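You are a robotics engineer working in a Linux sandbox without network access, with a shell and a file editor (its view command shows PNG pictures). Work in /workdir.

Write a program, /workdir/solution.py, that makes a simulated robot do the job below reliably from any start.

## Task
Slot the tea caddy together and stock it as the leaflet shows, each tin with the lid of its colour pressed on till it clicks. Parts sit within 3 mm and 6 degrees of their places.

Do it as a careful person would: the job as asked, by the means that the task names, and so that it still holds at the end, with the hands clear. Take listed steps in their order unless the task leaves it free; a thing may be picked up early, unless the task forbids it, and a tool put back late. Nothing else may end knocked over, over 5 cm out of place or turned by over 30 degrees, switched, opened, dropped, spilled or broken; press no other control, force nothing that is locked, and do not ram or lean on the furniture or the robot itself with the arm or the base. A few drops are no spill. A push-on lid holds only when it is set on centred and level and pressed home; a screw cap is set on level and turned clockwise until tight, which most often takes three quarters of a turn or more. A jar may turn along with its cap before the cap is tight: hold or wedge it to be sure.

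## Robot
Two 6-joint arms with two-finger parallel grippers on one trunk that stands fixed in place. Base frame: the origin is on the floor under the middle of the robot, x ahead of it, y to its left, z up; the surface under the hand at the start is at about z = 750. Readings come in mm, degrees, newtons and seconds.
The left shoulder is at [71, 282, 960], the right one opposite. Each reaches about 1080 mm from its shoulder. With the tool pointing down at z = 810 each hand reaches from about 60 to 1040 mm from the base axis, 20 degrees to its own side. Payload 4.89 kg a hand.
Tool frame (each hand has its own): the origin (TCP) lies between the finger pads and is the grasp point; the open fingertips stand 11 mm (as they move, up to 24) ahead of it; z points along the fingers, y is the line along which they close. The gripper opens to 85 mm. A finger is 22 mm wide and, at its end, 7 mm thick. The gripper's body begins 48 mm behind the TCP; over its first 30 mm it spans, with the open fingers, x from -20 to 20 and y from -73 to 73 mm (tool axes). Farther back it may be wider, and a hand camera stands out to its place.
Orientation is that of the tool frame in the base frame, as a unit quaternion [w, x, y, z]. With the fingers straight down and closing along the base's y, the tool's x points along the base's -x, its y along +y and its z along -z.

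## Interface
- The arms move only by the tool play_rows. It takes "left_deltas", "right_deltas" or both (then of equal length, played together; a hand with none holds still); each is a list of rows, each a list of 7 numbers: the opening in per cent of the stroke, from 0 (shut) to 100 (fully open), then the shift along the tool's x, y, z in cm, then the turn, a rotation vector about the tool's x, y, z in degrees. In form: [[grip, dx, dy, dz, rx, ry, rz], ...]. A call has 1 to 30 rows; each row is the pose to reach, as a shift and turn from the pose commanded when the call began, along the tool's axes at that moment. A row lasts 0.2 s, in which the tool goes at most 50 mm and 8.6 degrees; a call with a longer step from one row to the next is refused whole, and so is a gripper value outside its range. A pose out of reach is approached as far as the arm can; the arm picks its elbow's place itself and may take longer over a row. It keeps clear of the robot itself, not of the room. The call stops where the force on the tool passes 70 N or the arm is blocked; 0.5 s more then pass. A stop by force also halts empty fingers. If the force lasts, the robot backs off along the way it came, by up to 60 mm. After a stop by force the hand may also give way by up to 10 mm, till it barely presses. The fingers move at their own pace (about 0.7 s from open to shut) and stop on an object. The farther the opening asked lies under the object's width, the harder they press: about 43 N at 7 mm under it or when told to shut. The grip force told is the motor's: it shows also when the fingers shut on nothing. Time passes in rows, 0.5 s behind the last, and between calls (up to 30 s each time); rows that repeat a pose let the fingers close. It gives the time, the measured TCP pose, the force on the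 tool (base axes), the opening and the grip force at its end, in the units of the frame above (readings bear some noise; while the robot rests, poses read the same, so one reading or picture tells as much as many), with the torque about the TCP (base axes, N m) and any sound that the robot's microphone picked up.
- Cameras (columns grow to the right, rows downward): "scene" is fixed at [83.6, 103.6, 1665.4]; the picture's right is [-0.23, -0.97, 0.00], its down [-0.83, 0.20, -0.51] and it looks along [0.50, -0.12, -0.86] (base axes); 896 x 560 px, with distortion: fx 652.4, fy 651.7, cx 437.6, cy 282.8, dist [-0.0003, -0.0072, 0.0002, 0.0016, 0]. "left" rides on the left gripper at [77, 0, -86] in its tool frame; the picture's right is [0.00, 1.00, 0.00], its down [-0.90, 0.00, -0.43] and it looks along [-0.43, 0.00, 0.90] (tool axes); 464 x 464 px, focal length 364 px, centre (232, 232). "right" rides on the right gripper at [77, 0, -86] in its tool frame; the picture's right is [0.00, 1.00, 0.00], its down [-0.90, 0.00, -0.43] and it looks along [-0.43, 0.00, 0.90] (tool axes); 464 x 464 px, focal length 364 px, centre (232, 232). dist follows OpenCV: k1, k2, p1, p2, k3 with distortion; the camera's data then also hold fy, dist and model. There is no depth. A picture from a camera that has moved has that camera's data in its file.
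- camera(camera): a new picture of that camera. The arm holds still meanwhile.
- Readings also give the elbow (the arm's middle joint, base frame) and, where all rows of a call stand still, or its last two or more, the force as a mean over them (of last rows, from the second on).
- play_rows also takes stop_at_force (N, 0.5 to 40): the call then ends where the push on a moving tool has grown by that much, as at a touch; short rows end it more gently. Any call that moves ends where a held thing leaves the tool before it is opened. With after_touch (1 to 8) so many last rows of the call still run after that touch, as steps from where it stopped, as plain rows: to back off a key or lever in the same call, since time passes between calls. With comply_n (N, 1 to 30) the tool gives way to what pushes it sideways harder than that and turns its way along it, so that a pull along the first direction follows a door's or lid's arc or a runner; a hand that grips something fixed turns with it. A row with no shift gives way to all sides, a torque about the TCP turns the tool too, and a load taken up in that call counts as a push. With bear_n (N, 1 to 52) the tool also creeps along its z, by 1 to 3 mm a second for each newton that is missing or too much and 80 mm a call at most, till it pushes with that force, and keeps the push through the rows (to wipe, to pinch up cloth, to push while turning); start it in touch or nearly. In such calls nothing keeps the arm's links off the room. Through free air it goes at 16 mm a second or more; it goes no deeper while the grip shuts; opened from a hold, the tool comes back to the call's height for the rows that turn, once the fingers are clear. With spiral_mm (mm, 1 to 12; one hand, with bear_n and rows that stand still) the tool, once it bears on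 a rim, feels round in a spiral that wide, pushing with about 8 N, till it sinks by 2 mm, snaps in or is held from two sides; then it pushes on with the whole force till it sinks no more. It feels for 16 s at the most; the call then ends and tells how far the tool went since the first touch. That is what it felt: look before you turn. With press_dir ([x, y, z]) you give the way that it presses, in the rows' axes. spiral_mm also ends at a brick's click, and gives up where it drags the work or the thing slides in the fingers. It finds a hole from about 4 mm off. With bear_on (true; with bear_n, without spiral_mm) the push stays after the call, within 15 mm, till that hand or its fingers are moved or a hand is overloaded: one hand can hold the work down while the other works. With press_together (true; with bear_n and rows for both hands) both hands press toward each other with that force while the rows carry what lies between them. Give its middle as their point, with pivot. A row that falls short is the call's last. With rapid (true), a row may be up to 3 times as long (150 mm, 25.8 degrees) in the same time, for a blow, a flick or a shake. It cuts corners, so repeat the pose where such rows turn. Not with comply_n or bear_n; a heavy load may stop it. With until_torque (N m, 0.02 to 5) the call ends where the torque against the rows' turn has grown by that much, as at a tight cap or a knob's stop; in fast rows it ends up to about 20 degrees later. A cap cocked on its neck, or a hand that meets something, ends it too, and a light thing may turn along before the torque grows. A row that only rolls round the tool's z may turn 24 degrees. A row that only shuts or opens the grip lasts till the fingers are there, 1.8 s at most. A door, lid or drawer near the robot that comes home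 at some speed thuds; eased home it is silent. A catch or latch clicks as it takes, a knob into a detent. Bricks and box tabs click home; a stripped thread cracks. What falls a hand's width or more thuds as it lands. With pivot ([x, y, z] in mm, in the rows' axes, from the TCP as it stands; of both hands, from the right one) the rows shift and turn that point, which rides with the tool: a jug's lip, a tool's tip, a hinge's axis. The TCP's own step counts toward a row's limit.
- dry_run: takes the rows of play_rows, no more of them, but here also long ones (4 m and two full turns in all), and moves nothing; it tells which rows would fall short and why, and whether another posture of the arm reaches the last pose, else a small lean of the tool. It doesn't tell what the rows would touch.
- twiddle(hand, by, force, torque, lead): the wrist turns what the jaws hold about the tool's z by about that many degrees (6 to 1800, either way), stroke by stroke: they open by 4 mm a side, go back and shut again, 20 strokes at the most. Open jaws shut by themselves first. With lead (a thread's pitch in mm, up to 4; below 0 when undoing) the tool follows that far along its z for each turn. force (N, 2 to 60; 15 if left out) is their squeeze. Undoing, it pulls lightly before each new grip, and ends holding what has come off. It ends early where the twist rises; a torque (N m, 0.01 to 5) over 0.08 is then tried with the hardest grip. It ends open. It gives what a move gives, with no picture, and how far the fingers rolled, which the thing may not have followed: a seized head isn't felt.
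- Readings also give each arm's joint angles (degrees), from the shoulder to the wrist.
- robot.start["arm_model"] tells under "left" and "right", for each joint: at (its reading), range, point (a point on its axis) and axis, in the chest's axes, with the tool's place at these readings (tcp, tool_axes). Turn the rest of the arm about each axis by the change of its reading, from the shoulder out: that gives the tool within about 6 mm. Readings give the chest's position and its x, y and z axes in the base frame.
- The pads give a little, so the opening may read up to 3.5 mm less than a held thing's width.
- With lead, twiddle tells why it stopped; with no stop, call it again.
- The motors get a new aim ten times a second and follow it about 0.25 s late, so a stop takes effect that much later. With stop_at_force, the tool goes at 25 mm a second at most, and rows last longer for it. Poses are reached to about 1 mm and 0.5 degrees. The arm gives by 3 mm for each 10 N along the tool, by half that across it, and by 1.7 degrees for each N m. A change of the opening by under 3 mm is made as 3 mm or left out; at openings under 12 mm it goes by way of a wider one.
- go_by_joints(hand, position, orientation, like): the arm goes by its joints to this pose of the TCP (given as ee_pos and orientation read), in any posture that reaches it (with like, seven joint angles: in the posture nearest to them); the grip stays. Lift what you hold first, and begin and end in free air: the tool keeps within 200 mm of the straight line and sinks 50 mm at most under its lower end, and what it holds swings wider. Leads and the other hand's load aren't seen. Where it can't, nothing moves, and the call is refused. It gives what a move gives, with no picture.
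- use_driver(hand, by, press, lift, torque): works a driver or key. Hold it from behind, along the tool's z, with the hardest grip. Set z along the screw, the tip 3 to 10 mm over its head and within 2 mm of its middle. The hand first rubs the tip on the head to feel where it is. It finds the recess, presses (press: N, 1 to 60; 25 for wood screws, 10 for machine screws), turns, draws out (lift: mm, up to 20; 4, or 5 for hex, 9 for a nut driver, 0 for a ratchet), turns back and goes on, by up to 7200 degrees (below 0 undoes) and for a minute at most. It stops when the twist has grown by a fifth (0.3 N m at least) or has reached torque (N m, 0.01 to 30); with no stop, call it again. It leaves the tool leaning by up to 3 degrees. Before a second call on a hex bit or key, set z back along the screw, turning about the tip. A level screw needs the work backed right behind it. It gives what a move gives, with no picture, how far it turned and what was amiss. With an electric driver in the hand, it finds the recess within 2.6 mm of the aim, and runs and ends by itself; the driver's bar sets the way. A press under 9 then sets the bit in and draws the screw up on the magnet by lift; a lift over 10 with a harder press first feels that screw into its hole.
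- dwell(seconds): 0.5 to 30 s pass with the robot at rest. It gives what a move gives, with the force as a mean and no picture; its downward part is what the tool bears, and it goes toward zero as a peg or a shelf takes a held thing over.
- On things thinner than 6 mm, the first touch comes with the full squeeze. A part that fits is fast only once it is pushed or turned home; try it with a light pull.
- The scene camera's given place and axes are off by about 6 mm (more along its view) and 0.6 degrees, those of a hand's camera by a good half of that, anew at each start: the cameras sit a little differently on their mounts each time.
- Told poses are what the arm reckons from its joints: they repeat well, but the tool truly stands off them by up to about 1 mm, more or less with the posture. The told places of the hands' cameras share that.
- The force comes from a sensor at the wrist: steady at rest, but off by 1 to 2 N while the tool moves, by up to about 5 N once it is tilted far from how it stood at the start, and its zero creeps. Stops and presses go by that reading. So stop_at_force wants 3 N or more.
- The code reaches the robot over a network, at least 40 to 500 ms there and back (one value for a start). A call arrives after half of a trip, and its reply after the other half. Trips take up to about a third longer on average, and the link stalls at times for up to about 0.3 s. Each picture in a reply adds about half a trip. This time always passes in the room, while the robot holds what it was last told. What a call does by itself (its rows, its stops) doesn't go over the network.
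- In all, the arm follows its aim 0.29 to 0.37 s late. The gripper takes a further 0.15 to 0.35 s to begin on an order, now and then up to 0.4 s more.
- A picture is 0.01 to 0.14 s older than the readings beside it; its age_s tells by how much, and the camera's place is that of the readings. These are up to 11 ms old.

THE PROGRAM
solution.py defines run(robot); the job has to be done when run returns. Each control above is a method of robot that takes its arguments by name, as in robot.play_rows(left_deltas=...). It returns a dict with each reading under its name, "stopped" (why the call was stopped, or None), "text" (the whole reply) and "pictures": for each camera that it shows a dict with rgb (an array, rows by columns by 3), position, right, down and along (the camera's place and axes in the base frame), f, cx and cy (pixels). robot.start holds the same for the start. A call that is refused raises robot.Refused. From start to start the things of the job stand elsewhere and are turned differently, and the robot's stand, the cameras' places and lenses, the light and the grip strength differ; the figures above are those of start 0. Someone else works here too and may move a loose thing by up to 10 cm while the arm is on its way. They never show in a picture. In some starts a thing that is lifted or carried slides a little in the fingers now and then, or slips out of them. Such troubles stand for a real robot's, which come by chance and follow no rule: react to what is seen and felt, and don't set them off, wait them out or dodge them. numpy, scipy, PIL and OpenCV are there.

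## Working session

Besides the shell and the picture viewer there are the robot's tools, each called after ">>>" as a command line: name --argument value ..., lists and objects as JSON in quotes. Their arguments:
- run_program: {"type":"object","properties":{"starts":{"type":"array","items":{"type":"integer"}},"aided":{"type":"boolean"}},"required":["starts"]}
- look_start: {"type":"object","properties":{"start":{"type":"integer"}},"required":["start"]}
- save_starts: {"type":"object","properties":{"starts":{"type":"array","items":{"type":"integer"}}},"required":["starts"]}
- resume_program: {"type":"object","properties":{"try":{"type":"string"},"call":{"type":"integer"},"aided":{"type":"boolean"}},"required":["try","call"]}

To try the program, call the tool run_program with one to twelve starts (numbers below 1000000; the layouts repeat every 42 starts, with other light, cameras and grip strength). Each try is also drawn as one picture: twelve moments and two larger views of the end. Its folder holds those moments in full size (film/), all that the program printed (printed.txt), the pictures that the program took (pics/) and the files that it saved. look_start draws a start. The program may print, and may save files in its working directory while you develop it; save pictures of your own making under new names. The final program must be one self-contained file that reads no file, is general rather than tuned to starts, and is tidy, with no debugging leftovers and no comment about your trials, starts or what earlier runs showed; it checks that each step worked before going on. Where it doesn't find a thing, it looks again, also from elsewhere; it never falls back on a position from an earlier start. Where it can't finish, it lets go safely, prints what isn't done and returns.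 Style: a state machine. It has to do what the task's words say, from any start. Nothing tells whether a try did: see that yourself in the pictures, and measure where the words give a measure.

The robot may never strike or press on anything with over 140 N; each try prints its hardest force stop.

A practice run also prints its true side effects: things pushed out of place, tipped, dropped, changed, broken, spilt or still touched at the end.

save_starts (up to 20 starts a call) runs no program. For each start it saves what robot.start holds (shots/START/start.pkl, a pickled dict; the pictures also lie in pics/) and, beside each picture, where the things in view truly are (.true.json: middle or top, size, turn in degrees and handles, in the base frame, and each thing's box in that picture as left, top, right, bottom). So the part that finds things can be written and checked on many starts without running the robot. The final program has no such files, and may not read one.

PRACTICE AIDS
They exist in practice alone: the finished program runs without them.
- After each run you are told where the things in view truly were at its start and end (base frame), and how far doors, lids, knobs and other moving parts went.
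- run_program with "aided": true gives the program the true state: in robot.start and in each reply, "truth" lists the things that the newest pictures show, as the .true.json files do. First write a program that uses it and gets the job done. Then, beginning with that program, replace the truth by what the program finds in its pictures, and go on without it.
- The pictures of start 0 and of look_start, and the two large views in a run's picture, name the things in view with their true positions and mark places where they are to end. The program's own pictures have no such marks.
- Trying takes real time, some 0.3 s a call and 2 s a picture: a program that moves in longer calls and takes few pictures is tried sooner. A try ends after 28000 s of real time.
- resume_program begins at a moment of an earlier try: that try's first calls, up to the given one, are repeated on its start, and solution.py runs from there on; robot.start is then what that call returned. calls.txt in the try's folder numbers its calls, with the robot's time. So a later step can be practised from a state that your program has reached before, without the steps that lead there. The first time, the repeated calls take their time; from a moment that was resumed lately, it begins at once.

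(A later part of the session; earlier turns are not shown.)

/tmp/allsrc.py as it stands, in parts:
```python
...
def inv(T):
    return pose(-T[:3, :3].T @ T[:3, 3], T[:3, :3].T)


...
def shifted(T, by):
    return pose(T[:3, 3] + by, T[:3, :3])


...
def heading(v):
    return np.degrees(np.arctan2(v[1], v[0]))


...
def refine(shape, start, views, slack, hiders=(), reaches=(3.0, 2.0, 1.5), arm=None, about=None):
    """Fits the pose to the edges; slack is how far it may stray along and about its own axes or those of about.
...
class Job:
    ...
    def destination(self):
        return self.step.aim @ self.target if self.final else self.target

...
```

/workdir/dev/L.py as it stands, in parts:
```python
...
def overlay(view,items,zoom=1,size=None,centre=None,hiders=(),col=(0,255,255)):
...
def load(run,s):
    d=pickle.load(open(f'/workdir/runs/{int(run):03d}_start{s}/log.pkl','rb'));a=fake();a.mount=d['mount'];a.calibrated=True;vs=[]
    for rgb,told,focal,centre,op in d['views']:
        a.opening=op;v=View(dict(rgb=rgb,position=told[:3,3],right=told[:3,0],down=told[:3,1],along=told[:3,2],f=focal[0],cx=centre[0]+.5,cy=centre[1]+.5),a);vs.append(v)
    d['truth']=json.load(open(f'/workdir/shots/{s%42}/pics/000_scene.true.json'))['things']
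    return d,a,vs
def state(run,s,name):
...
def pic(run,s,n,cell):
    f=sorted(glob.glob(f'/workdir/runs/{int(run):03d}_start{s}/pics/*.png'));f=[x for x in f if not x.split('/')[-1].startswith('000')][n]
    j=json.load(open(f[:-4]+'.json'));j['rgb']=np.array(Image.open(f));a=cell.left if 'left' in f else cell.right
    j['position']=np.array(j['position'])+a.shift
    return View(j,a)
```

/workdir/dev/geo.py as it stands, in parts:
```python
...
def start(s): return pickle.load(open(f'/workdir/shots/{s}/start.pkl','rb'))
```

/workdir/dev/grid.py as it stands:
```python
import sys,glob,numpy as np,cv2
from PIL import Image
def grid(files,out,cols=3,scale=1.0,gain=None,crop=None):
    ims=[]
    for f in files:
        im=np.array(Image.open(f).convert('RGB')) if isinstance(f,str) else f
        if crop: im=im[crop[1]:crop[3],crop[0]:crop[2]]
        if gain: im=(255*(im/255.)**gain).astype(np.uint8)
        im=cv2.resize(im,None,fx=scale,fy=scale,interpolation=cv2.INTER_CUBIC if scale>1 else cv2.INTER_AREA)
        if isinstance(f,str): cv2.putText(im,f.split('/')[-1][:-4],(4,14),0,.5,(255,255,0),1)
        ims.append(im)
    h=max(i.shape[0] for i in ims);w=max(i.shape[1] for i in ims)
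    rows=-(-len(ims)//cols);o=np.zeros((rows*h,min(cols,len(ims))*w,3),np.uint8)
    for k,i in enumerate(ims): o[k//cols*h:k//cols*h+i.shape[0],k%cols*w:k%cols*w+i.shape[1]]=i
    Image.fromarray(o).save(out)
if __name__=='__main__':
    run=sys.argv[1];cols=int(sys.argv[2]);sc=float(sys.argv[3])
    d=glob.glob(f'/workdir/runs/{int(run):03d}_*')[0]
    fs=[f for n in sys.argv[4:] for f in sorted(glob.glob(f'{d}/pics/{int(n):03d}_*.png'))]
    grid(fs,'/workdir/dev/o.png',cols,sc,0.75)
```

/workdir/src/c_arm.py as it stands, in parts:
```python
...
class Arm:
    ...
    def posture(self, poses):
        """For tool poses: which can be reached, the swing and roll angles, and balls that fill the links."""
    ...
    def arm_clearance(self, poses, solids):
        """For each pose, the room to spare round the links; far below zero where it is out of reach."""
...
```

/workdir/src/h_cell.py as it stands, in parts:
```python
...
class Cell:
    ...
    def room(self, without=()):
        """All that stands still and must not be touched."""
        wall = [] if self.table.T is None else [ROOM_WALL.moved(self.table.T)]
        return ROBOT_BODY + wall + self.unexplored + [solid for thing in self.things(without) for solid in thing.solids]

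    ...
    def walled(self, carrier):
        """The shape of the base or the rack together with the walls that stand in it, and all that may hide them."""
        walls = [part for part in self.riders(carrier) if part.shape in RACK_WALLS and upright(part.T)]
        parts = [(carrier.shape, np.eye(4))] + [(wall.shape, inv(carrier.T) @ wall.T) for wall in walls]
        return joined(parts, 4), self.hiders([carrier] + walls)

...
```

```bash
cd /workdir && cat dev/hook.py dev/L.py build.sh
```

```text
# ======== development only
import pickle, time, traceback, os, io
SHAPES = {k: v for k, v in globals().items() if isinstance(v, Shape)}
CLASSES = {c.__name__: c for c in (Job, Step, Cell, Thing, Arm, View, Solid, Grasp, Plan, Trouble, NoWay)}
View.__getstate__ = lambda self: {k: v for k, v in self.__dict__.items() if k != 'clear'}
class Saver(pickle.Pickler):
    def persistent_id(self, o):
        if isinstance(o, Shape): return next(k for k, v in SHAPES.items() if v is o)
        if isinstance(o, type) and CLASSES.get(o.__name__) is o: return o.__name__
        if o is ROBOT: return 'robot'
class Loader(pickle.Unpickler):
    def persistent_load(self, k): return ROBOT if k == 'robot' else SHAPES.get(k) or CLASSES[k]
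LOG = []
def log(*a): LOG.append(' '.join(str(x) for x in a))
def r1(v): return np.round(np.asarray(v, float), 1).tolist()
class Counter:
    def __init__(self, robot): self.robot, self.start, self.Refused, self.n, self.pics = robot, robot.start, robot.Refused, 0, 0
    def __getattr__(self, name):
        def call(**kw):
            self.n += 1; self.pics += name == 'camera'
            r = getattr(self.robot, name)(**kw)
            if r.get('stopped') and "row's line" not in r['stopped'] or 'spiral_mm' in kw: log('   STOP', self.n, r['stopped'], [l[:150] for l in r['text'].split('\n') if 'spiral' in l or 'felt' in l])
            for h in re.findall(r"heard: (.*)", r.get('text', '')): log('   heard', self.n, h)
            return r
        return call
def spy(cls, name, show):
    f = getattr(cls, name)
    def g(*a, **k):
        pre = show(*a, **k); r = f(*a, **k); m = pre(r)
        if m: log('  ', name, *m)
        return r
    setattr(cls, name, g)
def _fit(c, t, vs, seated=False):
    return lambda r: (t.name, len(vs), 'S' * seated, round(r[1], 2), r1(apart(r[0], t.T)))
def _follow(c, t, vs):
    T = t.T
    return lambda r: (not r or apart(T, t.T)[0] > .8) and (t.name, r, r1(apart(T, t.T)))
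def _held(c, t, v):
    def f(r):
        if r is None: return ('NONE',)
        p = pose(12 * Z); D = inv(p) @ r @ inv(t.in_hand) @ p
        return r1([D[0, 3], D[2, 3], turn_of(D)[1]]),
    return f
spy(Cell, 'fit', _fit); spy(Cell, 'follow', _follow); spy(Cell, 'fit_held', _held)
spy(Cell, 'find', lambda c, t, vs: lambda r: (t.name, len(vs), round(r[1], 2), r[0] is not None and (r1(apply(inv(c.table.T), r[0][:3, 3])), round(angle_between(r[0][:3, 2], Z)))))
spy(Cell, 'amiss', lambda c, ps, vs: lambda r: [p.name for p in r])
spy(Cell, 'relocate', lambda c, a, t: (lambda T: lambda r: (t.name, r1(apart(T, t.T))))(t.T))
spy(Cell, 'calibrate', lambda c, a: lambda r: (a.hand, r1(a.mount), r1(a.shift)))
spy(Arm, 'feel', lambda a, *g, force, step: lambda r: (r or force > 8) and (force, r, r1(a.tool[2, 3] - (JOB.destination @ inv(a.load.in_hand) if a.load else g[-1])[2, 3]), r1(a.force)))
_sc = slot_contrast
def slot_contrast(*a):
    r = _sc(*a); log('   slot', a[1], r and round(r, 3)); return r
RESUME = None
STOP_AT = None
SAVE_AT = ('sight', 'choose', 'carry', 'check', 'recover', 'find_stock', 'review', 'finish')
def run(robot):
    global ROBOT, JOB
    ROBOT = Counter(robot); odd = []
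    if RESUME:
        job, name, ROBOT.n = Loader(open(RESUME, 'rb')).load(); state = getattr(job, name)
    else:
        job = Job(ROBOT); state = job.find_caddy
    JOB = job
    try:
        while state:
            name = state.__name__
            job.cell.readings.pop('pictures', None)
            if name in SAVE_AT or name == STOP_AT:
                if not isinstance(job.trouble, (str, type(None))): job.trouble = str(job.trouble)
                Saver(open(f'state_{ROBOT.n:03d}_{name}.pkl', 'wb')).dump((job, name, ROBOT.n))
            if name == STOP_AT: break
            if name in ('sight', 'survey', 'recover', 'press', 'replan', 'put_back', 'review', 'finish', 'find_caddy'):
                log(name, job.thing and job.thing.name, f'call {ROBOT.n} pic {ROBOT.pics} t {job.cell.readings["clock"]:.0f}', job.trouble if name in ('recover', 'survey') else '')
                if name not in ('sight', 'review', 'finish') and ROBOT.n > 16: odd.append(f'{name}@{ROBOT.n}')
            state = job.advance(state)
            if name == 'choose' and job.plan: log('   plan', job.plan.arm.hand, 'final' if job.final else 'STOPOVER', round(job.plan.cost, 1), 'lean', round(angle_between((job.thing.T @ job.plan.grasp.tool)[:3, 2], -Z)), 'open', job.plan.opening)
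            if name == 'check' and job.final and job.thing.T is not None: log('   error', r1(job.step.error()), job.step.done)
            open('log.txt', 'w').write('\n'.join(LOG) + '\n')
    except Exception:
        print(traceback.format_exc()[-900:])
    print(ROBOT.n, 'calls', *odd[:14])
import glob,pickle,json,sys,types,time
src=''.join(open(f).read() for f in sorted(glob.glob('/workdir/src/[a-z]_*.py')))
open('/tmp/allsrc.py','w').write(src)
exec(compile(src,'/tmp/allsrc.py','exec'))
from grid import grid
from PIL import Image
np.set_printoptions(suppress=True,precision=2,linewidth=170)
U=np.array([.7071,-.7071,0]);V=np.array([.7071,.7071,0])
def rundir(n): return glob.glob(f'/workdir/runs/{int(n):03d}_*')[0]
def fake(hand='left'): return types.SimpleNamespace(mount=np.zeros(6),calibrated=False,tool=None,opening=85,hand=hand,load=None)
def gam(im,g=.65): return (255*(im/255.)**g).astype(np.uint8)
def overlay(view,items,zoom=1,size=None,centre=None,hiders=(),col=(0,255,255)):
    im=cv2.resize(gam(view.rgb),None,fx=zoom,fy=zoom,interpolation=cv2.INTER_CUBIC)
    for shape,T in items:
        p,w=shape.edges(T,view,hiders)
        for u in view.project(apply(T,p)):
            x,y=((u+.5)*zoom-.5).round().astype(int)
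            im[max(y,0):y+1+(zoom>1.9),max(x,0):x+1+(zoom>1.9)]=col
    if size:
        c=(view.project(items[0][1][:3,3] if centre is None else centre)*zoom).astype(int)
        im=cv2.getRectSubPix(im,(size,size),(float(c[0]),float(c[1])))
    return im
def ruled(view,o,ex,ey,w,h,s,step=5):
    a,b=np.meshgrid((np.arange(w)-w/2)*s,(np.arange(h)-h/2)*s)
    uv=view.project(np.asarray(o,float)+a[...,None]*ex+b[...,None]*ey).astype(np.float32)
    im=gam(cv2.remap(view.rgb,uv,None,cv2.INTER_CUBIC))
    for k in range(-600,601,step):
        x=int(round(w/2+k/s));y=int(round(h/2+k/s))
        cv2.line(im,(x,h-8),(x,h),(255,255,0),1);cv2.putText(im,str(k),(x-8,h-12),0,.3,(255,255,0))
        cv2.line(im,(0,y),(8,y),(255,255,0),1);cv2.putText(im,str(k),(10,y+3),0,.3,(255,255,0))
        for j in range(-600,601,step): cv2.circle(im,(x,int(round(h/2+j/s))),0,(0,255,255),1)
    return im
def shot(s):
    d=pickle.load(open(f'/workdir/shots/{s}/start.pkl','rb'))
    t=json.load(open(f'/workdir/shots/{s}/pics/000_scene.true.json'))['things']
    vs={'scene':View(d['pictures']['scene'])}
    for h in HANDS:
        a=fake(h);w,x,y,z=d[h+'_orientation'];a.tool=pose(d[h+'_ee_pos'],Rotation.from_quat([x,y,z,w]).as_matrix());vs[h]=View(d['pictures'][h],a)
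    return d,t,vs
class Mock:
    Refused=RuntimeError
    def __init__(self,s):
        self.start=pickle.load(open(f'/workdir/shots/{s}/start.pkl','rb'));self.r={k:v for k,v in self.start.items() if k!='pictures'};self.calls=0
        self.T={h:pose(self.r[h+'_ee_pos'],Rotation.from_quat(np.roll(self.r[h+'_orientation'],-1)).as_matrix()) for h in HANDS}
    def play_rows(self,left_deltas=None,right_deltas=None,**o):
        h='left' if left_deltas else 'right';rows=left_deltas or right_deltas;r=np.array(rows[-1]);self.calls+=1
        self.T[h]=nudged(self.T[h],np.r_[r[1:4]*10,r[4:]]);self.r['clock']+=.2*len(rows)+.8
        self.r[h+'_ee_pos']=self.T[h][:3,3];self.r[h+'_orientation']=np.roll(Rotation.from_matrix(self.T[h][:3,:3]).as_quat(),1);self.r[h+'_opening']=r[0]*.85
        return dict(self.r,stopped=None,text='')
    def camera(self,camera):
        p=dict(self.start['pictures'][camera])
        if camera!='scene':
            C=self.T[camera]@CAMERA_MOUNT;p.update(position=C[:3,3],right=C[:3,0],down=C[:3,1],along=C[:3,2])
        return dict(pictures={camera:p})
def load(run,s):
    d=pickle.load(open(f'/workdir/runs/{int(run):03d}_start{s}/log.pkl','rb'));a=fake();a.mount=d['mount'];a.calibrated=True;vs=[]
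    for rgb,told,focal,centre,op in d['views']:
        a.opening=op;v=View(dict(rgb=rgb,position=told[:3,3],right=told[:3,0],down=told[:3,1],along=told[:3,2],f=focal[0],cx=centre[0]+.5,cy=centre[1]+.5),a);vs.append(v)
    d['truth']=json.load(open(f'/workdir/shots/{s%42}/pics/000_scene.true.json'))['things']
    return d,a,vs
def state(run,s,name):
    import io
    f=name if '/' in name else glob.glob(f'/workdir/runs/{int(run):03d}_start{s}/state_{name}*')[0]
    SH={k:v for k,v in globals().items() if isinstance(v,Shape)}
    class Ld(pickle.Unpickler):
        def persistent_load(self,k): return None if k=='robot' else SH.get(k) or globals()[k]
    j=Ld(open(f,'rb')).load()[0]
    for p in j.cell.parts: p.__dict__.setdefault('strayed',False)
    for v in j.views: v.__dict__.setdefault('held',[])
    return j
def pic(run,s,n,cell):
    f=sorted(glob.glob(f'/workdir/runs/{int(run):03d}_start{s}/pics/*.png'));f=[x for x in f if not x.split('/')[-1].startswith('000')][n]
    j=json.load(open(f[:-4]+'.json'));j['rgb']=np.array(Image.open(f));a=cell.left if 'left' in f else cell.right
    j['position']=np.array(j['position'])+a.shift
    return View(j,a)
#!/bin/sh
# usage: build.sh [hookfile]
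cd /workdir; cat src/[a-z]_*.py $1 > solution.py; python -m py_compile solution.py && rm -rf __pycache__
camera() reply has only pictures (no readings). ee_pos readings have a constant per-start offset (~1.3mm left) vs told camera -> work in the camera-told frame (tool = told @ inv(MOUNT)).
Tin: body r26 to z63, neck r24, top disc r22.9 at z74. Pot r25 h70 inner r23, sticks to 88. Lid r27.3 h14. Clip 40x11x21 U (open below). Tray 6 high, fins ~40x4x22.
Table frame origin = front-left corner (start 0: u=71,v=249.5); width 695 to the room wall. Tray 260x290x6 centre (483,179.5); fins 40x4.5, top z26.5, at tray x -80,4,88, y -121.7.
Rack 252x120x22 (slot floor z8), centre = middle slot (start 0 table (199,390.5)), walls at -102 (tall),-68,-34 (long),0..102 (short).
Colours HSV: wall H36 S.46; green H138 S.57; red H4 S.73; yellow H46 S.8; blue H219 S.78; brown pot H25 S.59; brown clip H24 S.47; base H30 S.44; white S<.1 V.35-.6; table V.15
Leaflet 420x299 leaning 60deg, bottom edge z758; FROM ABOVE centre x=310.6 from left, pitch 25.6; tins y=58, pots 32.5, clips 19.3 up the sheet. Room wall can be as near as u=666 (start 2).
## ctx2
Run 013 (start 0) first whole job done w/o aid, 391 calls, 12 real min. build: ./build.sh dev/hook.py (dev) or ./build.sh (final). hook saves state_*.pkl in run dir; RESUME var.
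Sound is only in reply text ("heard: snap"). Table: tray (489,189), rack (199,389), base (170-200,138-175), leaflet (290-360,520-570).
```

```bash
cd /workdir && cat runs/015_start20/log.txt | cut -c1-200 | head -150
```

```text
find_caddy None call 0 pic 0 t 0 
   calibrate left [1.7, 3.4, -7.9, 0.1, -0.2, -0.1] [0.0, 0.0, 0.0]
survey None call 18 pic 9 t 34 None
   find green lid 16 0.94 ([660.6, 252.1, -0.0], 0)
   find red lid 16 0.96 ([615.4, 478.9, 0.0], 0)
   find yellow lid 16 0.86 ([481.2, 33.0, 4.2], 7)
   find green tin 16 0.91 ([489.4, 214.3, 6.1], 0)
   find red tin 16 0.91 ([615.6, 152.2, 6.0], 0)
   find yellow tin 16 0.95 ([411.2, 121.2, 6.1], 0)
   find white pot 16 0.97 ([457.8, 434.6, 0.0], 0)
   find brown pot 16 0.93 ([495.4, 349.2, 4.5], 9)
   find blue pot 16 0.93 ([412.3, 323.4, 6.0], 0)
   find white name clip 16 0.39 ([358.5, 122.3, 6.4], 69)
   find white name clip 17 0.46 ([393.0, 65.0, -2.3], 90)
   find white name clip 18 0.4 ([404.2, 70.3, 6.0], 0)
   find white name clip 19 0.45 ([404.4, 66.8, 12.9], 114)
   find brown name clip 19 0.78 ([317.9, 28.9, 0.1], 0)
   find blue name clip 19 0.87 ([507.0, 133.9, 6.0], 0)
sight short wall call 40 pic 20 t 103 
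   fit short wall 1  0.92 [0.2, 0.1]
   plan left final 9.3 lean 28 open 16.0
   fit short wall 1  0.93 [0.7, 0.5]
   fit short wall 2  0.91 [0.5, 0.4]
   fit_held [0.2, 0.9, 0.2]
   STOP 53 None []
   STOP 56 None []
   fit_held [0.0, 0.1, -0.1]
   STOP 67 None []
   STOP 70 None []
put_back short wall call 75 pic 24 t 222 
   fit_held [0.1, 0.2, 0.1]
   feel 6 True -0.8 [0.2, -0.1, 0.1]
sight short wall call 82 pic 25 t 240 
   fit short wall 1  0.91 [0.4, 0.4]
   plan left final 9.3 lean 28 open 16.0
   fit short wall 1  0.91 [0.9, 0.7]
   fit short wall 2  0.92 [0.3, 0.3]
   fit_held [0.2, 0.7, 0.1]
   STOP 95 None []
   STOP 98 None []
   fit_held [0.1, 0.1, 0.0]
   STOP 109 None []
   STOP 112 None []
put_back short wall call 117 pic 29 t 350 
   fit_held [0.1, -0.0, -0.1]
   feel 6 True -0.5 [0.1, -0.2, 0.3]
sight short wall call 124 pic 30 t 368 
   fit short wall 1  0.9 [0.3, 0.6]
   plan left final 9.3 lean 28 open 16.0
   fit short wall 1  0.95 [0.8, 0.6]
   fit short wall 2  0.92 [0.4, 0.5]
   fit_held [0.4, 0.0, -0.1]
   STOP 137 None []
   STOP 140 None []
   fit_held [0.0, 0.0, -0.0]
   STOP 151 None []
   STOP 154 None []
put_back short wall call 159 pic 34 t 478 
   fit_held [0.0, 0.2, 0.1]
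   feel 6 True -0.5 [0.3, 0.2, 0.2]
sight short wall call 166 pic 35 t 496 
   fit short wall 1  0.9 [0.4, 0.5]
   plan left final 9.3 lean 28 open 16.0
   fit short wall 1  0.94 [0.9, 0.5]
   fit short wall 2  0.91 [0.7, 0.3]
   fit_held [-0.1, 0.6, 0.2]
   STOP 179 None []
   STOP 182 None []
   fit_held [0.0, -0.0, -0.0]
   STOP 193 None []
   STOP 196 None []
put_back short wall call 201 pic 39 t 606 
   fit_held [2.4, 5.1, 0.5]
replan short wall call 203 pic 40 t 613 
   fit_held [-0.0, -0.0, -0.0]
   feel 6 True -1.0 [-0.1, -0.2, -0.3]
sight short wall call 210 pic 41 t 626 
   fit short wall 1  0.93 [0.7, 0.3]
   plan left final 9.3 lean 28 open 16.0
   fit short wall 1  0.93 [0.6, 0.4]
   fit short wall 2  0.91 [0.4, 0.3]
   fit_held [0.5, 0.5, -0.2]
   STOP 223 None []
   STOP 226 None []
   fit_held [0.0, -0.1, -0.0]
   STOP 237 None []
   STOP 240 None []
put_back short wall call 245 pic 45 t 736 
   fit_held [0.0, 0.1, 0.1]
   feel 6 True -0.6 [-0.2, 0.1, -0.2]
sight short wall call 252 pic 46 t 754 
   fit short wall 1  0.93 [0.4, 0.5]
   plan left final 9.3 lean 28 open 16.0
   fit short wall 1  0.94 [0.7, 0.4]
   fit short wall 2  0.9 [0.4, 0.4]
   fit_held [3.9, 5.3, 2.1]
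replan short wall call 261 pic 49 t 778 
   fit_held [0.0, -0.0, -0.0]
   feel 18 False 5.7 [-0.7, 0.5, -0.6]
   fit short wall 1  0.91 [4.7, 2.5]
   fit short wall 2  0.89 [0.6, 1.0]
   error [0.9, 4.5, 3.4] False
press short wall call 277 pic 52 t 813 
   feel 33 False 24.5 [-0.4, 2.4, 19.6]
   fit short wall 1  0.91 [0.4, 0.1]
   fit short wall 2  0.91 [0.2, 0.1]
   error [0.6, 4.5, 3.5] False
press short wall call 289 pic 54 t 845 
   feel 36 False 24.3 [-0.6, 2.2, 25.5]
   fit short wall 1  0.9 [0.6, 0.2]
   fit short wall 2  0.88 [0.4, 0.2]
   error [0.1, 4.6, 3.5] False
press short wall call 301 pic 56 t 877 
   feel 39 False 24.2 [-0.6, 1.7, 22.0]
   fit short wall 1  0.89 [0.4, 0.2]
   fit short wall 2  0.89 [0.2, 0.2]
   error [0.5, 4.4, 3.6] False
sight short wall call 313 pic 58 t 910 
   fit short wall 1  0.89 [0.4, 0.3]
   plan left final 9.2 lean 32 open 16.0
   fit short wall 1  0.93 [1.2, 0.3]
   fit short wall 2  0.85 [0.7, 0.2]
   fit_held [-0.5, 2.6, 0.4]
   follow base True [0.8, 0.0]
   STOP 327 None []
   STOP 328 stopped in row 1 (left hand): the arm was blocked (arm near the robot's body); the commanded pose is now the measured one []
   feel 7 True 14.0 [-0.7, 0.0, -0.8]
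   STOP 329 stopped in row 2 (left hand): the arm was blocked (arm near the robot's body); the commanded pose is now the measured one []
   STOP 330 stopped in row 2 (left hand): the arm was blocked (arm near the robot's body); the commanded pose is now the measured one []
   feel 7 True 12.3 [-0.5, -0.3, -0.8]
   STOP 331 stopped in row 2 (left hand): the arm was blocked (arm near the robot's body); the commanded pose is now the measured one []
   feel 18 True 12.2 [-0.7, -0.2, -0.9]
   fit short wall 1  0.9 [0.9, 0.2]
   error [0.6, -0.6, 0.2] True
sight short wall call 335 pic 62 t 964 
   fit short wall 1  0.87 [0.3, 0.3]
   plan left final 4.6 lean 0 open 16.0
   fit short wall 1  0.95 [1.3, 0.9]
   fit short wall 2  0.9 [1.1, 0.6]
   fit_held [-0.3, -0.1, -0.0]
   feel 6 True 0.1 [-0.6, 0.0, 0.9]
   feel 18 False -0.1 [-2.9, 0.2, 9.8]
   fit short wall 1  0.87 [4.2, 0.4]
   follow base False [0.0, 0.0]
   error [2.4, -4.5, 0.4] False
recover short wall call 364 pic 70 t 1030 the base is not to be found
sight short wall call 365 pic 70 t 1034 
   follow base False [0.0, 0.0]
recover short wall call 375 pic 74 t 1059 the base is not to be found
sight short wall call 376 pic 74 t 1063 
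```

```bash
cd /workdir && cat runs/015_start12/log.txt | cut -c1-200 | head -260
```

```text
find_caddy None call 0 pic 0 t 0 
   calibrate left [-3.4, -1.9, -2.4, -0.2, -0.3, -0.1] [0.0, 0.0, 0.0]
survey None call 18 pic 9 t 28 None
   find green lid 16 0.91 ([644.1, 56.6, 2.8], 4)
   find red lid 16 0.91 ([385.1, 122.1, 6.0], 0)
   find yellow lid 16 0.88 ([430.4, 300.3, 6.0], 0)
   find green tin 16 0.86 ([489.3, 214.1, 6.0], 0)
   find red tin 16 0.86 ([615.3, 356.0, 3.2], 8)
   find yellow tin 16 0.84 ([509.5, 441.3, 0.0], 0)
   find white pot 16 0.82 ([518.7, 342.3, 5.9], 11)
   find brown pot 16 0.71 ([391.4, 212.0, 6.0], 0)
   find blue pot 16 0.86 ([659.4, 217.9, 0.0], 0)
   find white name clip 16 0.89 ([601.2, 277.2, 6.0], 0)
   find brown name clip 16 0.75 ([410.0, 32.5, 5.5], 90)
   find blue name clip 16 0.84 ([650.3, 127.2, -0.0], 0)
sight short wall call 35 pic 17 t 55 
   fit short wall 1  0.86 [0.1, 0.3]
   plan left final 4.6 lean 0 open 16.0
   fit short wall 1  0.87 [0.9, 0.3]
   fit short wall 2  0.83 [0.9, 0.2]
   fit_held [-0.3, -0.4, 0.3]
   feel 6 True -0.5 [0.4, 0.4, 0.9]
   feel 18 True -0.6 [0.1, 0.2, 0.9]
   fit short wall 1  0.85 [0.6, 0.5]
   error [0.7, -0.2, 0.5] True
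sight short wall call 52 pic 21 t 101 
   fit short wall 1  0.72 [0.1, 0.2]
   plan left final 4.7 lean 0 open 16.0
   fit short wall 1  0.88 [1.1, 0.3]
   fit short wall 2  0.8 [1.1, 0.3]
   fit_held [-0.5, 0.0, 0.3]
   feel 6 True -0.6 [-0.2, -0.3, 0.1]
   feel 18 False -0.8 [-3.1, 2.5, 16.5]
   fit short wall 1  0.86 [0.5, 0.4]
   error [0.4, 0.1, 0.4] True
sight short wall call 69 pic 25 t 135 
   fit short wall 1  0.79 [0.1, 0.4]
   plan left final 4.7 lean 0 open 16.0
   fit short wall 1  0.88 [1.3, 0.3]
   fit short wall 2  0.76 [1.4, 0.4]
   fit_held [-0.1, -0.0, 0.0]
   feel 6 True -0.7 [-0.3, 0.0, 0.7]
   feel 18 False -0.8 [-2.6, 2.6, 15.8]
   fit short wall 1  0.84 [0.8, 0.6]
   error [0.4, 0.1, 0.6] True
sight short wall call 86 pic 29 t 168 
   fit short wall 1  0.71 [0.3, 0.2]
   plan left final 4.7 lean 0 open 16.0
   fit short wall 1  0.91 [1.2, 0.4]
   fit short wall 2  0.81 [1.1, 0.4]
   fit_held [-0.3, 0.1, -0.1]
   feel 6 True -0.5 [0.3, -0.3, 0.2]
   feel 18 False -0.7 [-2.7, 2.4, 14.4]
   fit short wall 1  0.89 [0.9, 0.3]
   error [0.1, 0.3, 0.3] True
sight long wall call 103 pic 33 t 202 
   fit long wall 1  0.94 [0.2, 0.3]
   plan left final 8.0 lean 0 open 16.0
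   fit long wall 1  0.94 [1.9, 0.7]
   fit long wall 2  0.88 [1.7, 0.5]
   fit_held [-0.0, 0.1, 0.4]
   feel 6 True -0.5 [0.1, 0.0, 1.2]
   feel 22 False -0.7 [-3.8, 4.2, 20.7]
   fit long wall 1  0.92 [0.7, 0.6]
   error [0.1, 0.4, 0.6] True
sight long wall call 120 pic 37 t 237 
   fit long wall 1  0.91 [0.2, 0.1]
sight tall wall call 122 pic 38 t 240 
   fit tall wall 1  0.95 [0.3, 0.4]
   plan left STOPOVER 4.6 lean 0 open 16.0
   fit tall wall 1  0.93 [1.0, 0.1]
   fit tall wall 2  0.9 [0.3, 0.2]
   fit_held [-0.0, -0.9, 0.6]
   feel 6 True 0.8 [0.1, 0.2, 0.9]
   follow rack True [0.9, 0.1]
   fit tall wall 1  0.94 [1.1, 0.4]
sight long wall call 138 pic 42 t 271 
   follow rack True [0.9, 0.0]
   fit long wall 1  0.97 [0.3, 0.4]
   plan left final 5.3 lean 0 open 16.0
   fit long wall 1  0.92 [2.4, 0.5]
   fit long wall 2  0.87 [2.2, 0.3]
   fit_held [-0.1, -1.1, 0.6]
   feel 6 True 0.6 [0.4, -0.4, 0.5]
   feel 22 True 0.5 [0.0, -0.2, 2.4]
   fit long wall 1  0.97 [0.8, 0.4]
   error [0.6, 0.6, 0.4] True
sight tall wall call 155 pic 46 t 308 
   follow rack True [0.9, 0.0]
   fit tall wall 1  0.94 [0.3, 0.1]
   plan left final 5.1 lean 0 open 16.0
   fit tall wall 1  0.84 [1.1, 0.3]
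   fit tall wall 2  0.89 [0.7, 0.2]
   fit_held [-0.0, -0.0, 0.2]
   feel 6 True 0.0 [0.4, 0.1, 0.5]
   feel 22 False 0.0 [-4.2, 3.3, 20.3]
   fit tall wall 1  0.95 [0.6, 0.2]
   error [0.5, 0.4, 0.2] True
sight white name clip call 172 pic 50 t 344 
   fit white name clip 1  0.98 [0.3, 0.4]
   slot 0 None
   slot 21.0 0.005
   calibrate right [0.9, -0.4, -3.8, -0.4, -0.9, 1.2] [-0.5, 1.9, 0.0]
   plan right final 28.6 lean 38 open 22.0
   fit white name clip 1  0.93 [2.6, 2.0]
   fit white name clip 1  0.93 [2.6, 2.0]
   fit_held [-0.0, -0.3, 0.5]
   follow base False [0.0, 0.0]
   relocate base [0.7, 2.1]
replan white name clip call 204 pic 62 t 410 
   fit_held [0.1, -0.2, 0.1]
   follow base False [0.0, 0.0]
   relocate base [0.0, 0.0]
replan white name clip call 212 pic 66 t 424 
   fit_held [0.2, -0.3, 0.0]
   follow base False [0.0, 0.0]
   relocate base [0.0, 0.0]
replan white name clip call 220 pic 70 t 437 
put_back white name clip call 220 pic 70 t 437 
   fit_held [0.1, -0.6, 0.5]
   feel 6 True 1.7 [1.9, 0.4, 3.0]
sight white name clip call 227 pic 71 t 453 
   fit white name clip 1  0.98 [2.1, 0.3]
   slot 0 None
   slot 21.0 0.006
   plan right final 20.7 lean 38 open 22.0
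   fit white name clip 1  0.94 [2.3, 2.0]
   fit white name clip 1  0.94 [2.3, 2.0]
   fit_held [-0.7, -0.8, -0.8]
   feel 7 True 18.4 [0.8, -0.7, 1.3]
   STOP 245 stopped in row 2 (right hand): it sank and bears again, or is held from two sides; the commanded pose is now the measured one []
   feel 6 True 1.4 [0.8, 0.0, 1.2]
   feel 25 True 1.2 [0.6, 0.3, 2.2]
   follow base True [0.8, 0.1]
   fit white name clip 1  0.83 [7.2, 1.2]
   fit white name clip 2  0.3 [1.9, 2.7]
survey white name clip call 253 pic 76 t 518 the white name clip is not to be found
   find white name clip 3 0.61 ([488.2, 70.1, 6.0], 0)
   find white name clip 4 0.47 ([488.5, 64.1, 6.0], 0)
   find white name clip 5 0.71 ([93.4, 354.9, 30.8], 89)
sight white name clip call 267 pic 81 t 557 
   fit white name clip 1  0.49 [4.3, 17.5]
   fit white name clip 2  0.46 [5.3, 17.3]
   fit white name clip 3  0.33 [4.7, 2.9]
   slot 0 0.239
   slot 21.0 0.009
   plan left STOPOVER 6.8 lean 42 open 51.0
   fit white name clip 1  0.34 [4.8, 3.4]
recover white name clip call 278 pic 85 t 594 the white name clip is no longer where it was
   feel 25 False 0.0 [2.3, -0.4, -1.1]
sight white name clip call 280 pic 85 t 598 
   fit white name clip 1  0.6 [2.8, 12.2]
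   fit white name clip 2  0.47 [6.2, 4.2]
   fit white name clip 3  0.34 [2.8, 8.0]
   slot 0 0.263
   slot 21.0 0.044
   plan left STOPOVER 6.7 lean 54 open 51.0
   fit white name clip 1  0.53 [7.7, 4.5]
recover white name clip call 290 pic 89 t 621 the white name clip is no longer where it was
   feel 25 False -0.1 [3.5, -0.4, -1.5]
sight white name clip call 292 pic 89 t 626 
   fit white name clip 1  0.68 [6.5, 5.2]
   fit white name clip 2  0.41 [4.4, 0.4]
survey white name clip call 297 pic 91 t 636 the white name clip is not to be found
   find white name clip 3 0.61 ([453.3, 327.2, 11.5], 90)
   find white name clip 4 0.53 ([528.9, 75.4, 6.0], 0)
   find white name clip 5 0.58 ([489.9, 64.7, 11.5], 90)
   find white name clip 6 0.51 ([363.9, 304.1, 2.8], 14)
sight white name clip call 310 pic 97 t 671 
   fit white name clip 1  0.48 [10.4, 7.5]
   fit white name clip 2  0.26 [8.0, 4.8]
survey white name clip call 315 pic 99 t 684 the white name clip is not to be found
   find white name clip 3 0.42 ([358.2, 69.3, 11.5], 90)
   find white name clip 4 0.49 ([488.9, 64.4, 6.0], 0)
   find white name clip 5 0.5 ([572.3, 67.2, 2.5], 12)
   find white name clip 6 0.51 ([488.9, 64.3, 6.0], 0)
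sight white name clip call 330 pic 105 t 734 
   fit white name clip 1  0.62 [0.2, 0.7]
   fit white name clip 2  0.47 [0.3, 0.7]
   slot 0 None
   slot 21.0 0.23
   plan right STOPOVER 17.3 lean 62 open 51.0
   fit white name clip 1  0.88 [4.7, 3.5]
recover white name clip call 339 pic 108 t 767 the white name clip is no longer where it was
   feel 25 False 0.3 [2.8, 2.7, 1.8]
sight white name clip call 341 pic 108 t 771 
   fit white name clip 1  0.69 [5.7, 0.5]
   slot 0 0.256
   slot 21.0 None
   plan right STOPOVER 23.0 lean 62 open 51.0
   fit white name clip 1  0.87 [2.1, 5.4]
   fit white name clip 1  0.87 [2.1, 5.4]
   STOP 355 stopped in row 10 (right hand): the held thing left the tool; the commanded pose is now the measured one []
recover white name clip call 355 pic 110 t 821 the white name clip slipped out of the fingers
survey white name clip call 356 pic 110 t 822 the white name clip is not to be found
   find white name clip 3 0.55 ([469.1, 35.6, -3.3], 10)
   find white name clip 4 0.47 ([469.0, 35.6, -3.9], 9)
   find white name clip 5 0.74 ([262.9, 345.3, 27.5], 90)
sight white name clip call 370 pic 115 t 861 
   follow rack True [1.7, 0.6]
   fit white name clip 1  0.7 [6.1, 14.4]
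   fit white name clip 2  0.47 [1.0, 2.7]
   slot 0 None
   slot 21.0 0.011
   amiss yellow lid
   fit yellow lid 1  0.0 [2.3, 0.0]
survey white name clip call 378 pic 118 t 885 the yellow lid is not to be found
   find yellow lid 3 0.83 ([353.0, 418.6, 0.0], 0)
sight white name clip call 386 pic 121 t 904 
   fit white name clip 1  0.73 [0.5, 2.2]
   fit white name clip 2  0.41 [0.4, 4.0]
   slot 0 None
   slot 21.0 0.009
   plan left STOPOVER 6.0 lean 27 open 51.0
   fit white name clip 1  0.58 [6.8, 7.9]
recover white name clip call 393 pic 124 t 920 the white name clip is no longer where it was
   feel 25 False -0.4 [1.9, -0.4, -1.3]
sight white name clip call 395 pic 124 t 925 
   fit white name clip 1  0.7 [6.8, 2.3]
   fit white name clip 2  0.5 [8.5, 1.0]
   slot 0 None
   slot 21.0 None
   plan left STOPOVER 13.0 lean 8 open 51.0
   fit white name clip 1  0.53 [2.4, 5.1]
   fit white name clip 3  0.41 [0.3, 1.2]
   feel 8 True 14.7 [0.5, -2.5, 6.2]
recover white name clip call 404 pic 127 t 947 a finger met something beside the white name clip
   feel 25 False -3.0 [0.9, -0.4, -0.6]
sight white name clip call 406 pic 127 t 952 
   fit white name clip 1  0.87 [1.7, 1.8]
   fit white name clip 2  0.58 [6.6, 0.2]
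   slot 0 None
   slot 21.0 None
recover white name clip call 414 pic 129 t 968 the white name clip cannot be got at
   feel 25 False 0.2 [0.4, -0.7, -0.7]
sight white name clip call 416 pic 129 t 1000 
   fit white name clip 1  0.0 [1.4, 3.7]
survey white name clip call 419 pic 130 t 1008 the white name clip is not to be found
   find white name clip 3 0.49 ([393.4, 34.9, -0.1], 5)
   find white name clip 4 0.61 ([487.5, 94.5, 9.8], 85)
   find white name clip 5 0.4 ([270.4, 300.7, 16.5], 90)
   find white name clip 6 0.64 ([486.1, 403.8, 0.0], 0)
sight white name clip call 431 pic 136 t 1041 
   fit white name clip 1  0.0 [9.1, 6.4]
survey white name clip call 433 pic 137 t 1048 the white name clip is not to be found
   find white name clip 3 0.43 ([315.0, 271.2, 8.7], 43)
   find white name clip 4 0.33 ([501.0, 317.0, 7.9], 83)
   find white name clip 5 0.59 ([499.9, 67.0, 13.5], 95)
   find white name clip 6 0.51 ([487.5, 50.3, 13.0], 115)
sight white name clip call 448 pic 143 t 1102 
   fit white name clip 1  0.33 [4.3, 5.8]
   fit white name clip 2  0.24 [3.4, 0.4]
survey white name clip call 453 pic 145 t 1120 the white name clip is not to be found
   find white name clip 3 0.56 ([486.9, 49.9, 8.1], 101)
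   find white name clip 4 0.46 ([293.6, 59.9, 2.3], 14)
   find white name clip 5 0.33 ([500.1, 315.1, 11.5], 90)
   find white name clip 6 0.32 ([487.1, 48.8, 16.4], 120)
survey white name clip call 469 pic 151 t 1182 the white name clip is not to be found
   find white name clip 14 0.44 ([485.5, 48.5, 6.0], 0)
   find white name clip 15 0.49 ([468.5, 55.2, 6.0], 0)
```

```bash
cd /workdir && ls runs/015_start20 | head -20; sed -n 48,60p runs/015_start20/calls.txt | cut -c1-400; sed -n 150,175p runs/015_start20/log.txt | cut -c1-200
```

```text
calls.txt
film
film.png
log.txt
pics
printed.txt
solution.py
state_034_find_stock.pkl
state_040_sight.pkl
state_042_choose.pkl
state_047_carry.pkl
state_061_carry.pkl
state_075_carry.pkl
state_082_check.pkl
state_082_sight.pkl
state_084_choose.pkl
state_089_carry.pkl
state_103_carry.pkl
state_117_carry.pkl
state_124_check.pkl
48 135.4 s play_rows
49 135.7 s camera
50 137.7 s play_rows
51 139.8 s play_rows
52 141.4 s play_rows
53 154.4 s play_rows
54 155.6 s play_rows
55 157.2 s play_rows
56 170.1 s play_rows
57 171.3 s play_rows
58 172.9 s play_rows
59 174.8 s play_rows
60 176.2 s play_rows
sight short wall call 376 pic 74 t 1063 
   follow base False [0.0, 0.0]
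recover short wall call 385 pic 78 t 1083 the base is not to be found
sight short wall call 386 pic 78 t 1087 
   follow base False [0.0, 0.0]
recover short wall call 395 pic 82 t 1107 the base is not to be found
sight short wall call 396 pic 82 t 1111 
   follow base False [0.0, 0.0]
recover short wall call 405 pic 86 t 1131 the base is not to be found
sight short wall call 406 pic 86 t 1135 
   follow base False [0.0, 0.0]
recover short wall call 415 pic 90 t 1155 the base is not to be found
sight short wall call 416 pic 90 t 1159 
   follow base False [0.0, 0.0]
recover short wall call 425 pic 94 t 1179 the base is not to be found
sight short wall call 426 pic 94 t 1183 
   follow base False [0.0, 0.0]
recover short wall call 435 pic 98 t 1203 the base is not to be found
sight short wall call 436 pic 98 t 1207 
   follow base False [0.0, 0.0]
recover short wall call 445 pic 102 t 1227 the base is not to be found
sight short wall call 446 pic 102 t 1231 
   follow base False [0.0, 0.0]
recover short wall call 455 pic 106 t 1252 the base is not to be found
sight short wall call 456 pic 106 t 1255 
   follow base False [0.0, 0.0]
```

```bash
cd /workdir && cat > dev/t30.py <<'EOF'
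exec(open('/workdir/dev/L.py').read())
j=state(15,20,'047') if glob.glob('/workdir/runs/015_start20/state_047*') else None
print(sorted(x.split('/')[-1] for x in glob.glob('/workdir/runs/015_start20/state_0*')))
EOF
cd dev && python t30.py
```

```text
['state_034_find_stock.pkl', 'state_040_sight.pkl', 'state_042_choose.pkl', 'state_047_carry.pkl', 'state_061_carry.pkl', 'state_075_carry.pkl', 'state_082_check.pkl', 'state_082_sight.pkl', 'state_084_choose.pkl', 'state_089_carry.pkl']
```

View /workdir/runs/015_start20/film.png

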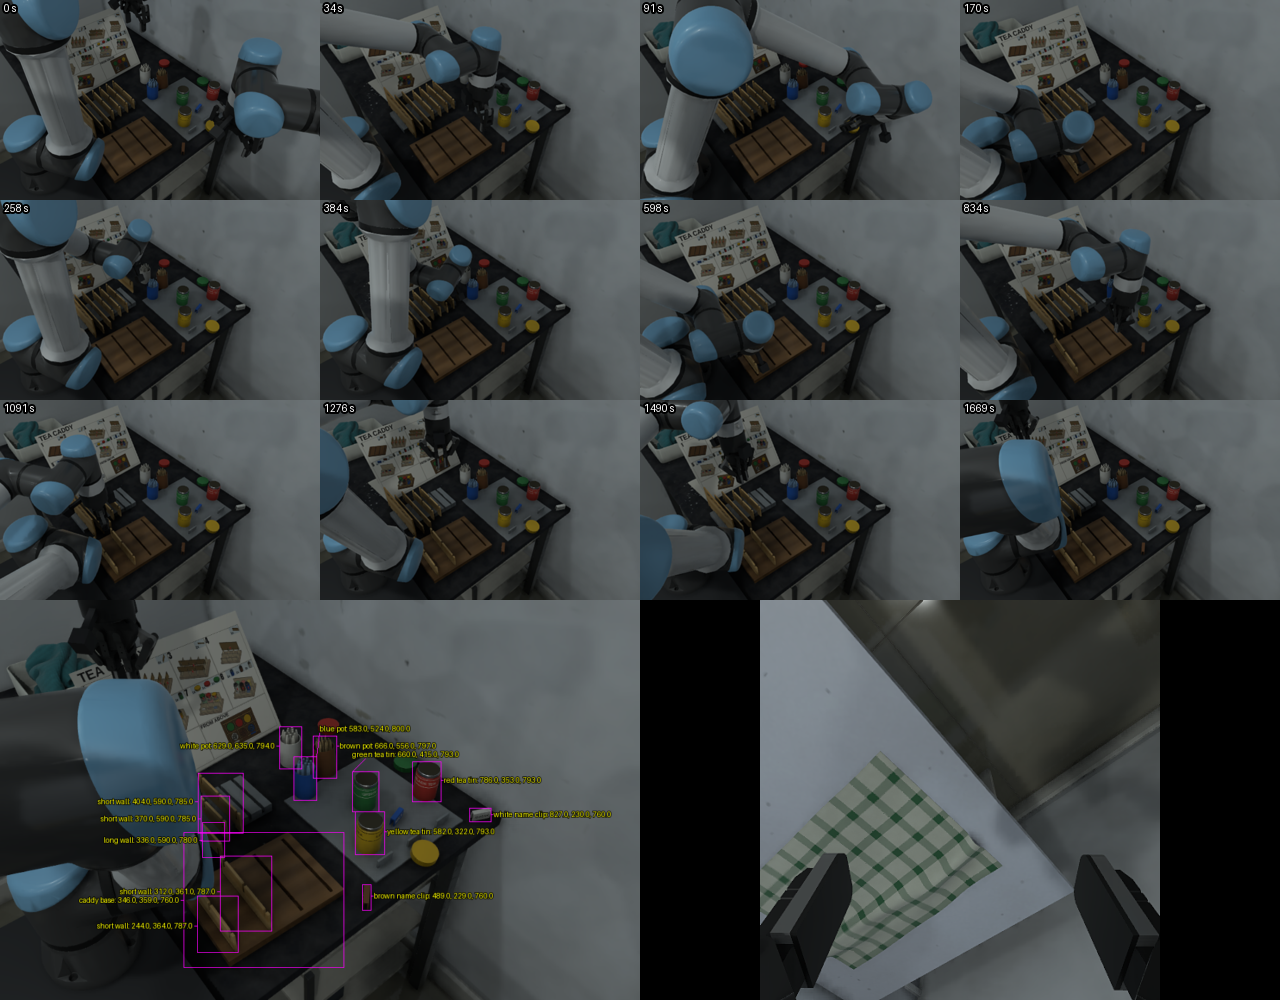

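```bash
cd /workdir && cat > dev/t30.py <<'EOF'
exec(open('/workdir/dev/L.py').read())
j=state(15,20,'047')
a=j.arm;th=j.thing
seat=j.destination@inv(th.in_hand)
print(seat, a.shoulder)
for h in (60,40,25,14,0):
    T=shifted(seat,h*Z)
    r=a.posture(T)
    wrist=T[:3,3]-242*T[:3,2]-a.shoulder
    print(h,r[0],r[1],r[2],'wrist',wrist,np.hypot(*wrist[:2]),a.arm_clearance(T,j.cell.room()))
print(r[3][0],r[4])
print(json.dumps(pickle.load(open('/workdir/shots/20/start.pkl','rb'))['arm_model']['left']))
EOF
cd dev && python t30.py; cat ../runs/015_start20/printed.txt
```

```text
[[ -0.04  -1.     0.02 243.87]
 [ -0.88   0.05   0.47 352.6 ]
 [ -0.47   0.    -0.88 815.57]
 [  0.     0.     0.     1.  ]] [ 59.9 420.  959.9]
60 [ True] [-13.55] [102.37] wrist [ 179.07 -180.99  129.31] 254.5998839074424 [47.46]
40 [ True] [-13.55] [102.37] wrist [ 179.07 -180.99  109.31] 254.5998839074424 [50.]
25 [ True] [-13.55] [102.37] wrist [ 179.07 -180.99   94.31] 254.5998839074424 [50.]
14 [ True] [-13.55] [102.37] wrist [ 179.07 -180.99   83.31] 254.5998839074424 [50.]
0 [ True] [-13.55] [102.37] wrist [ 179.07 -180.99   69.31] 254.5998839074424 [50.]
[[  59.9   420.    959.9 ]
 [  27.57  285.84  959.9 ]
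 [  14.11  289.08 1029.37]
 [   0.65  292.33 1098.83]
 [ -12.82  295.57 1168.3 ]
 [ -26.28  298.82 1237.77]
 [ -39.74  302.06 1307.23]
 [ -53.21  305.31 1376.7 ]
 [ -20.88  439.46 1376.7 ]
 [   8.3   432.43 1326.1 ]
 [  35.54  425.87 1278.88]
 [  62.77  419.31 1231.65]
 [  90.    412.75 1184.43]
 [ 117.23  406.18 1137.2 ]
 [ 144.47  399.62 1089.98]
 [ 179.5   416.89 1039.38]
 [ 161.93  343.98 1039.38]
 [ 118.08  268.15 1041.92]
 [ 142.25  262.32 1039.38]
 [ 238.46  227.28 1051.28]
 [ 238.97  239.01 1029.21]
 [ 240.18  267.18  976.24]] [70. 68. 52. 52. 52. 52. 52. 68. 66. 44. 44. 44. 44. 44. 44. 52. 44. 50. 50. 50. 50. 44.]
{"at": [-33.64, 2.16, 0.0, 95.72, 97.8, 90.0, -33.7], "range": [[-170.0, 170.0], [-95.0, 112.0], [0.0, 0.0], [2.0, 164.0], [-66.0, 273.0], [-170.0, 170.0], [-175.0, 175.0]], "point": [[60.0, 420.0, 0.0], [136.5, 305.1, 0.0], [136.5, 305.1, 0.0], [77.2, 423.0, 424.7], [400.5, 638.2, 371.0], [470.8, 532.4, 371.0], [553.9, 587.8, 270.8]], "axis": [[0.0, 0.0, -1.0], [-0.554, 0.8325, 0.0], [0.0, 0.0, 0.0], [-0.554, 0.8325, 0.0], [0.554, -0.8325, 0.0], [0.8325, 0.554, -0.0014], [0.0012, 0.0008, 1.0]], "slides": [false, false, false, false, false, false, false], "tcp": [553.8, 587.7, 128.8], "tool_axes": [[-1.0, 0.001, 0.0012], [0.001, 1.0, -0.0008], [-0.0012, -0.0008, -1.0]]}
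Not done: short wall, short wall, short wall, long wall, long wall, tall wall, white name clip, brown name clip, blue name clip, green tin, red tin, yellow tin, green lid, red lid, yellow lid, white pot, brown pot, blue pot (the base is not to be found).
620 calls survey@18 put_back@75 put_back@117 put_back@159 put_back@201 replan@203 put_back@245 replan@261 press@277 press@289 press@301 recover@364 recover@375 recover@385
```

```bash
cd /workdir && ls runs/015_start20 | grep -E "state_3[2-6]"; ls runs/015_start20/pics | sed -n 120,150p; cat > dev/t30.py <<'EOF'
exec(open('/workdir/dev/L.py').read())
j=state(15,20,'352');c=j.cell
print(c.base.T[:3,3],heading(c.base.T[:3,0]),[ (p.name,p.T[:3,3]) for p in c.parts[5:7]])
ims=[]
for n in (60,61,64,65,66,67):
    v=pic(15,20,n,c)
    sh,hid=c.walled(c.base)
    print(n,refine(sh,c.base.T,[v],(1,1,0,0,0,.4),hid,(4,2.5,1.5))[1], v.eye)
    ims.append(overlay(v,[(sh,c.base.T)],1,hiders=hid))
Image.fromarray(np.vstack([np.hstack(ims[:3]),np.hstack(ims[3:])])).save('/workdir/dev/o.png')
EOF
cd dev && python t30.py
```

```text
state_321_carry.pkl
state_333_check.pkl
state_335_sight.pkl
state_337_choose.pkl
state_342_carry.pkl
state_352_check.pkl
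state_364_recover.pkl
state_365_sight.pkl
354_left.png
357_left.json
357_left.png
360_left.json
360_left.png
362_left.json
362_left.png
368_left.json
368_left.png
380_left.json
380_left.png
382_left.json
382_left.png
384_left.json
384_left.png
390_left.json
390_left.png
400_left.json
400_left.png
403_left.json
403_left.png
405_left.json
405_left.png
408_left.json
408_left.png
410_left.json
410_left.png
415_left.json
415_left.png
417_left.json
417_left.png
[346.38 359.56 748.58] -2.536445662765567 [('short wall', array([312.93, 360.9 , 758.61])), ('short wall', array([244.68, 364.51, 758.15]))]
60 0.5450236966824644 [ 246.58  375.59 1025.82]
61 0.8492462311557789 [ 176.28  383.97 1059.4 ]
64 0.6375838926174496 [316.96 438.16 998.17]
65 0.8973509933774835 [ 180.7   396.5  1032.73]
66 0.9583333333333334 [ 451.82  359.53 1027.3 ]
67 0.968421052631579 [ 462.77  356.71 1182.1 ]
```

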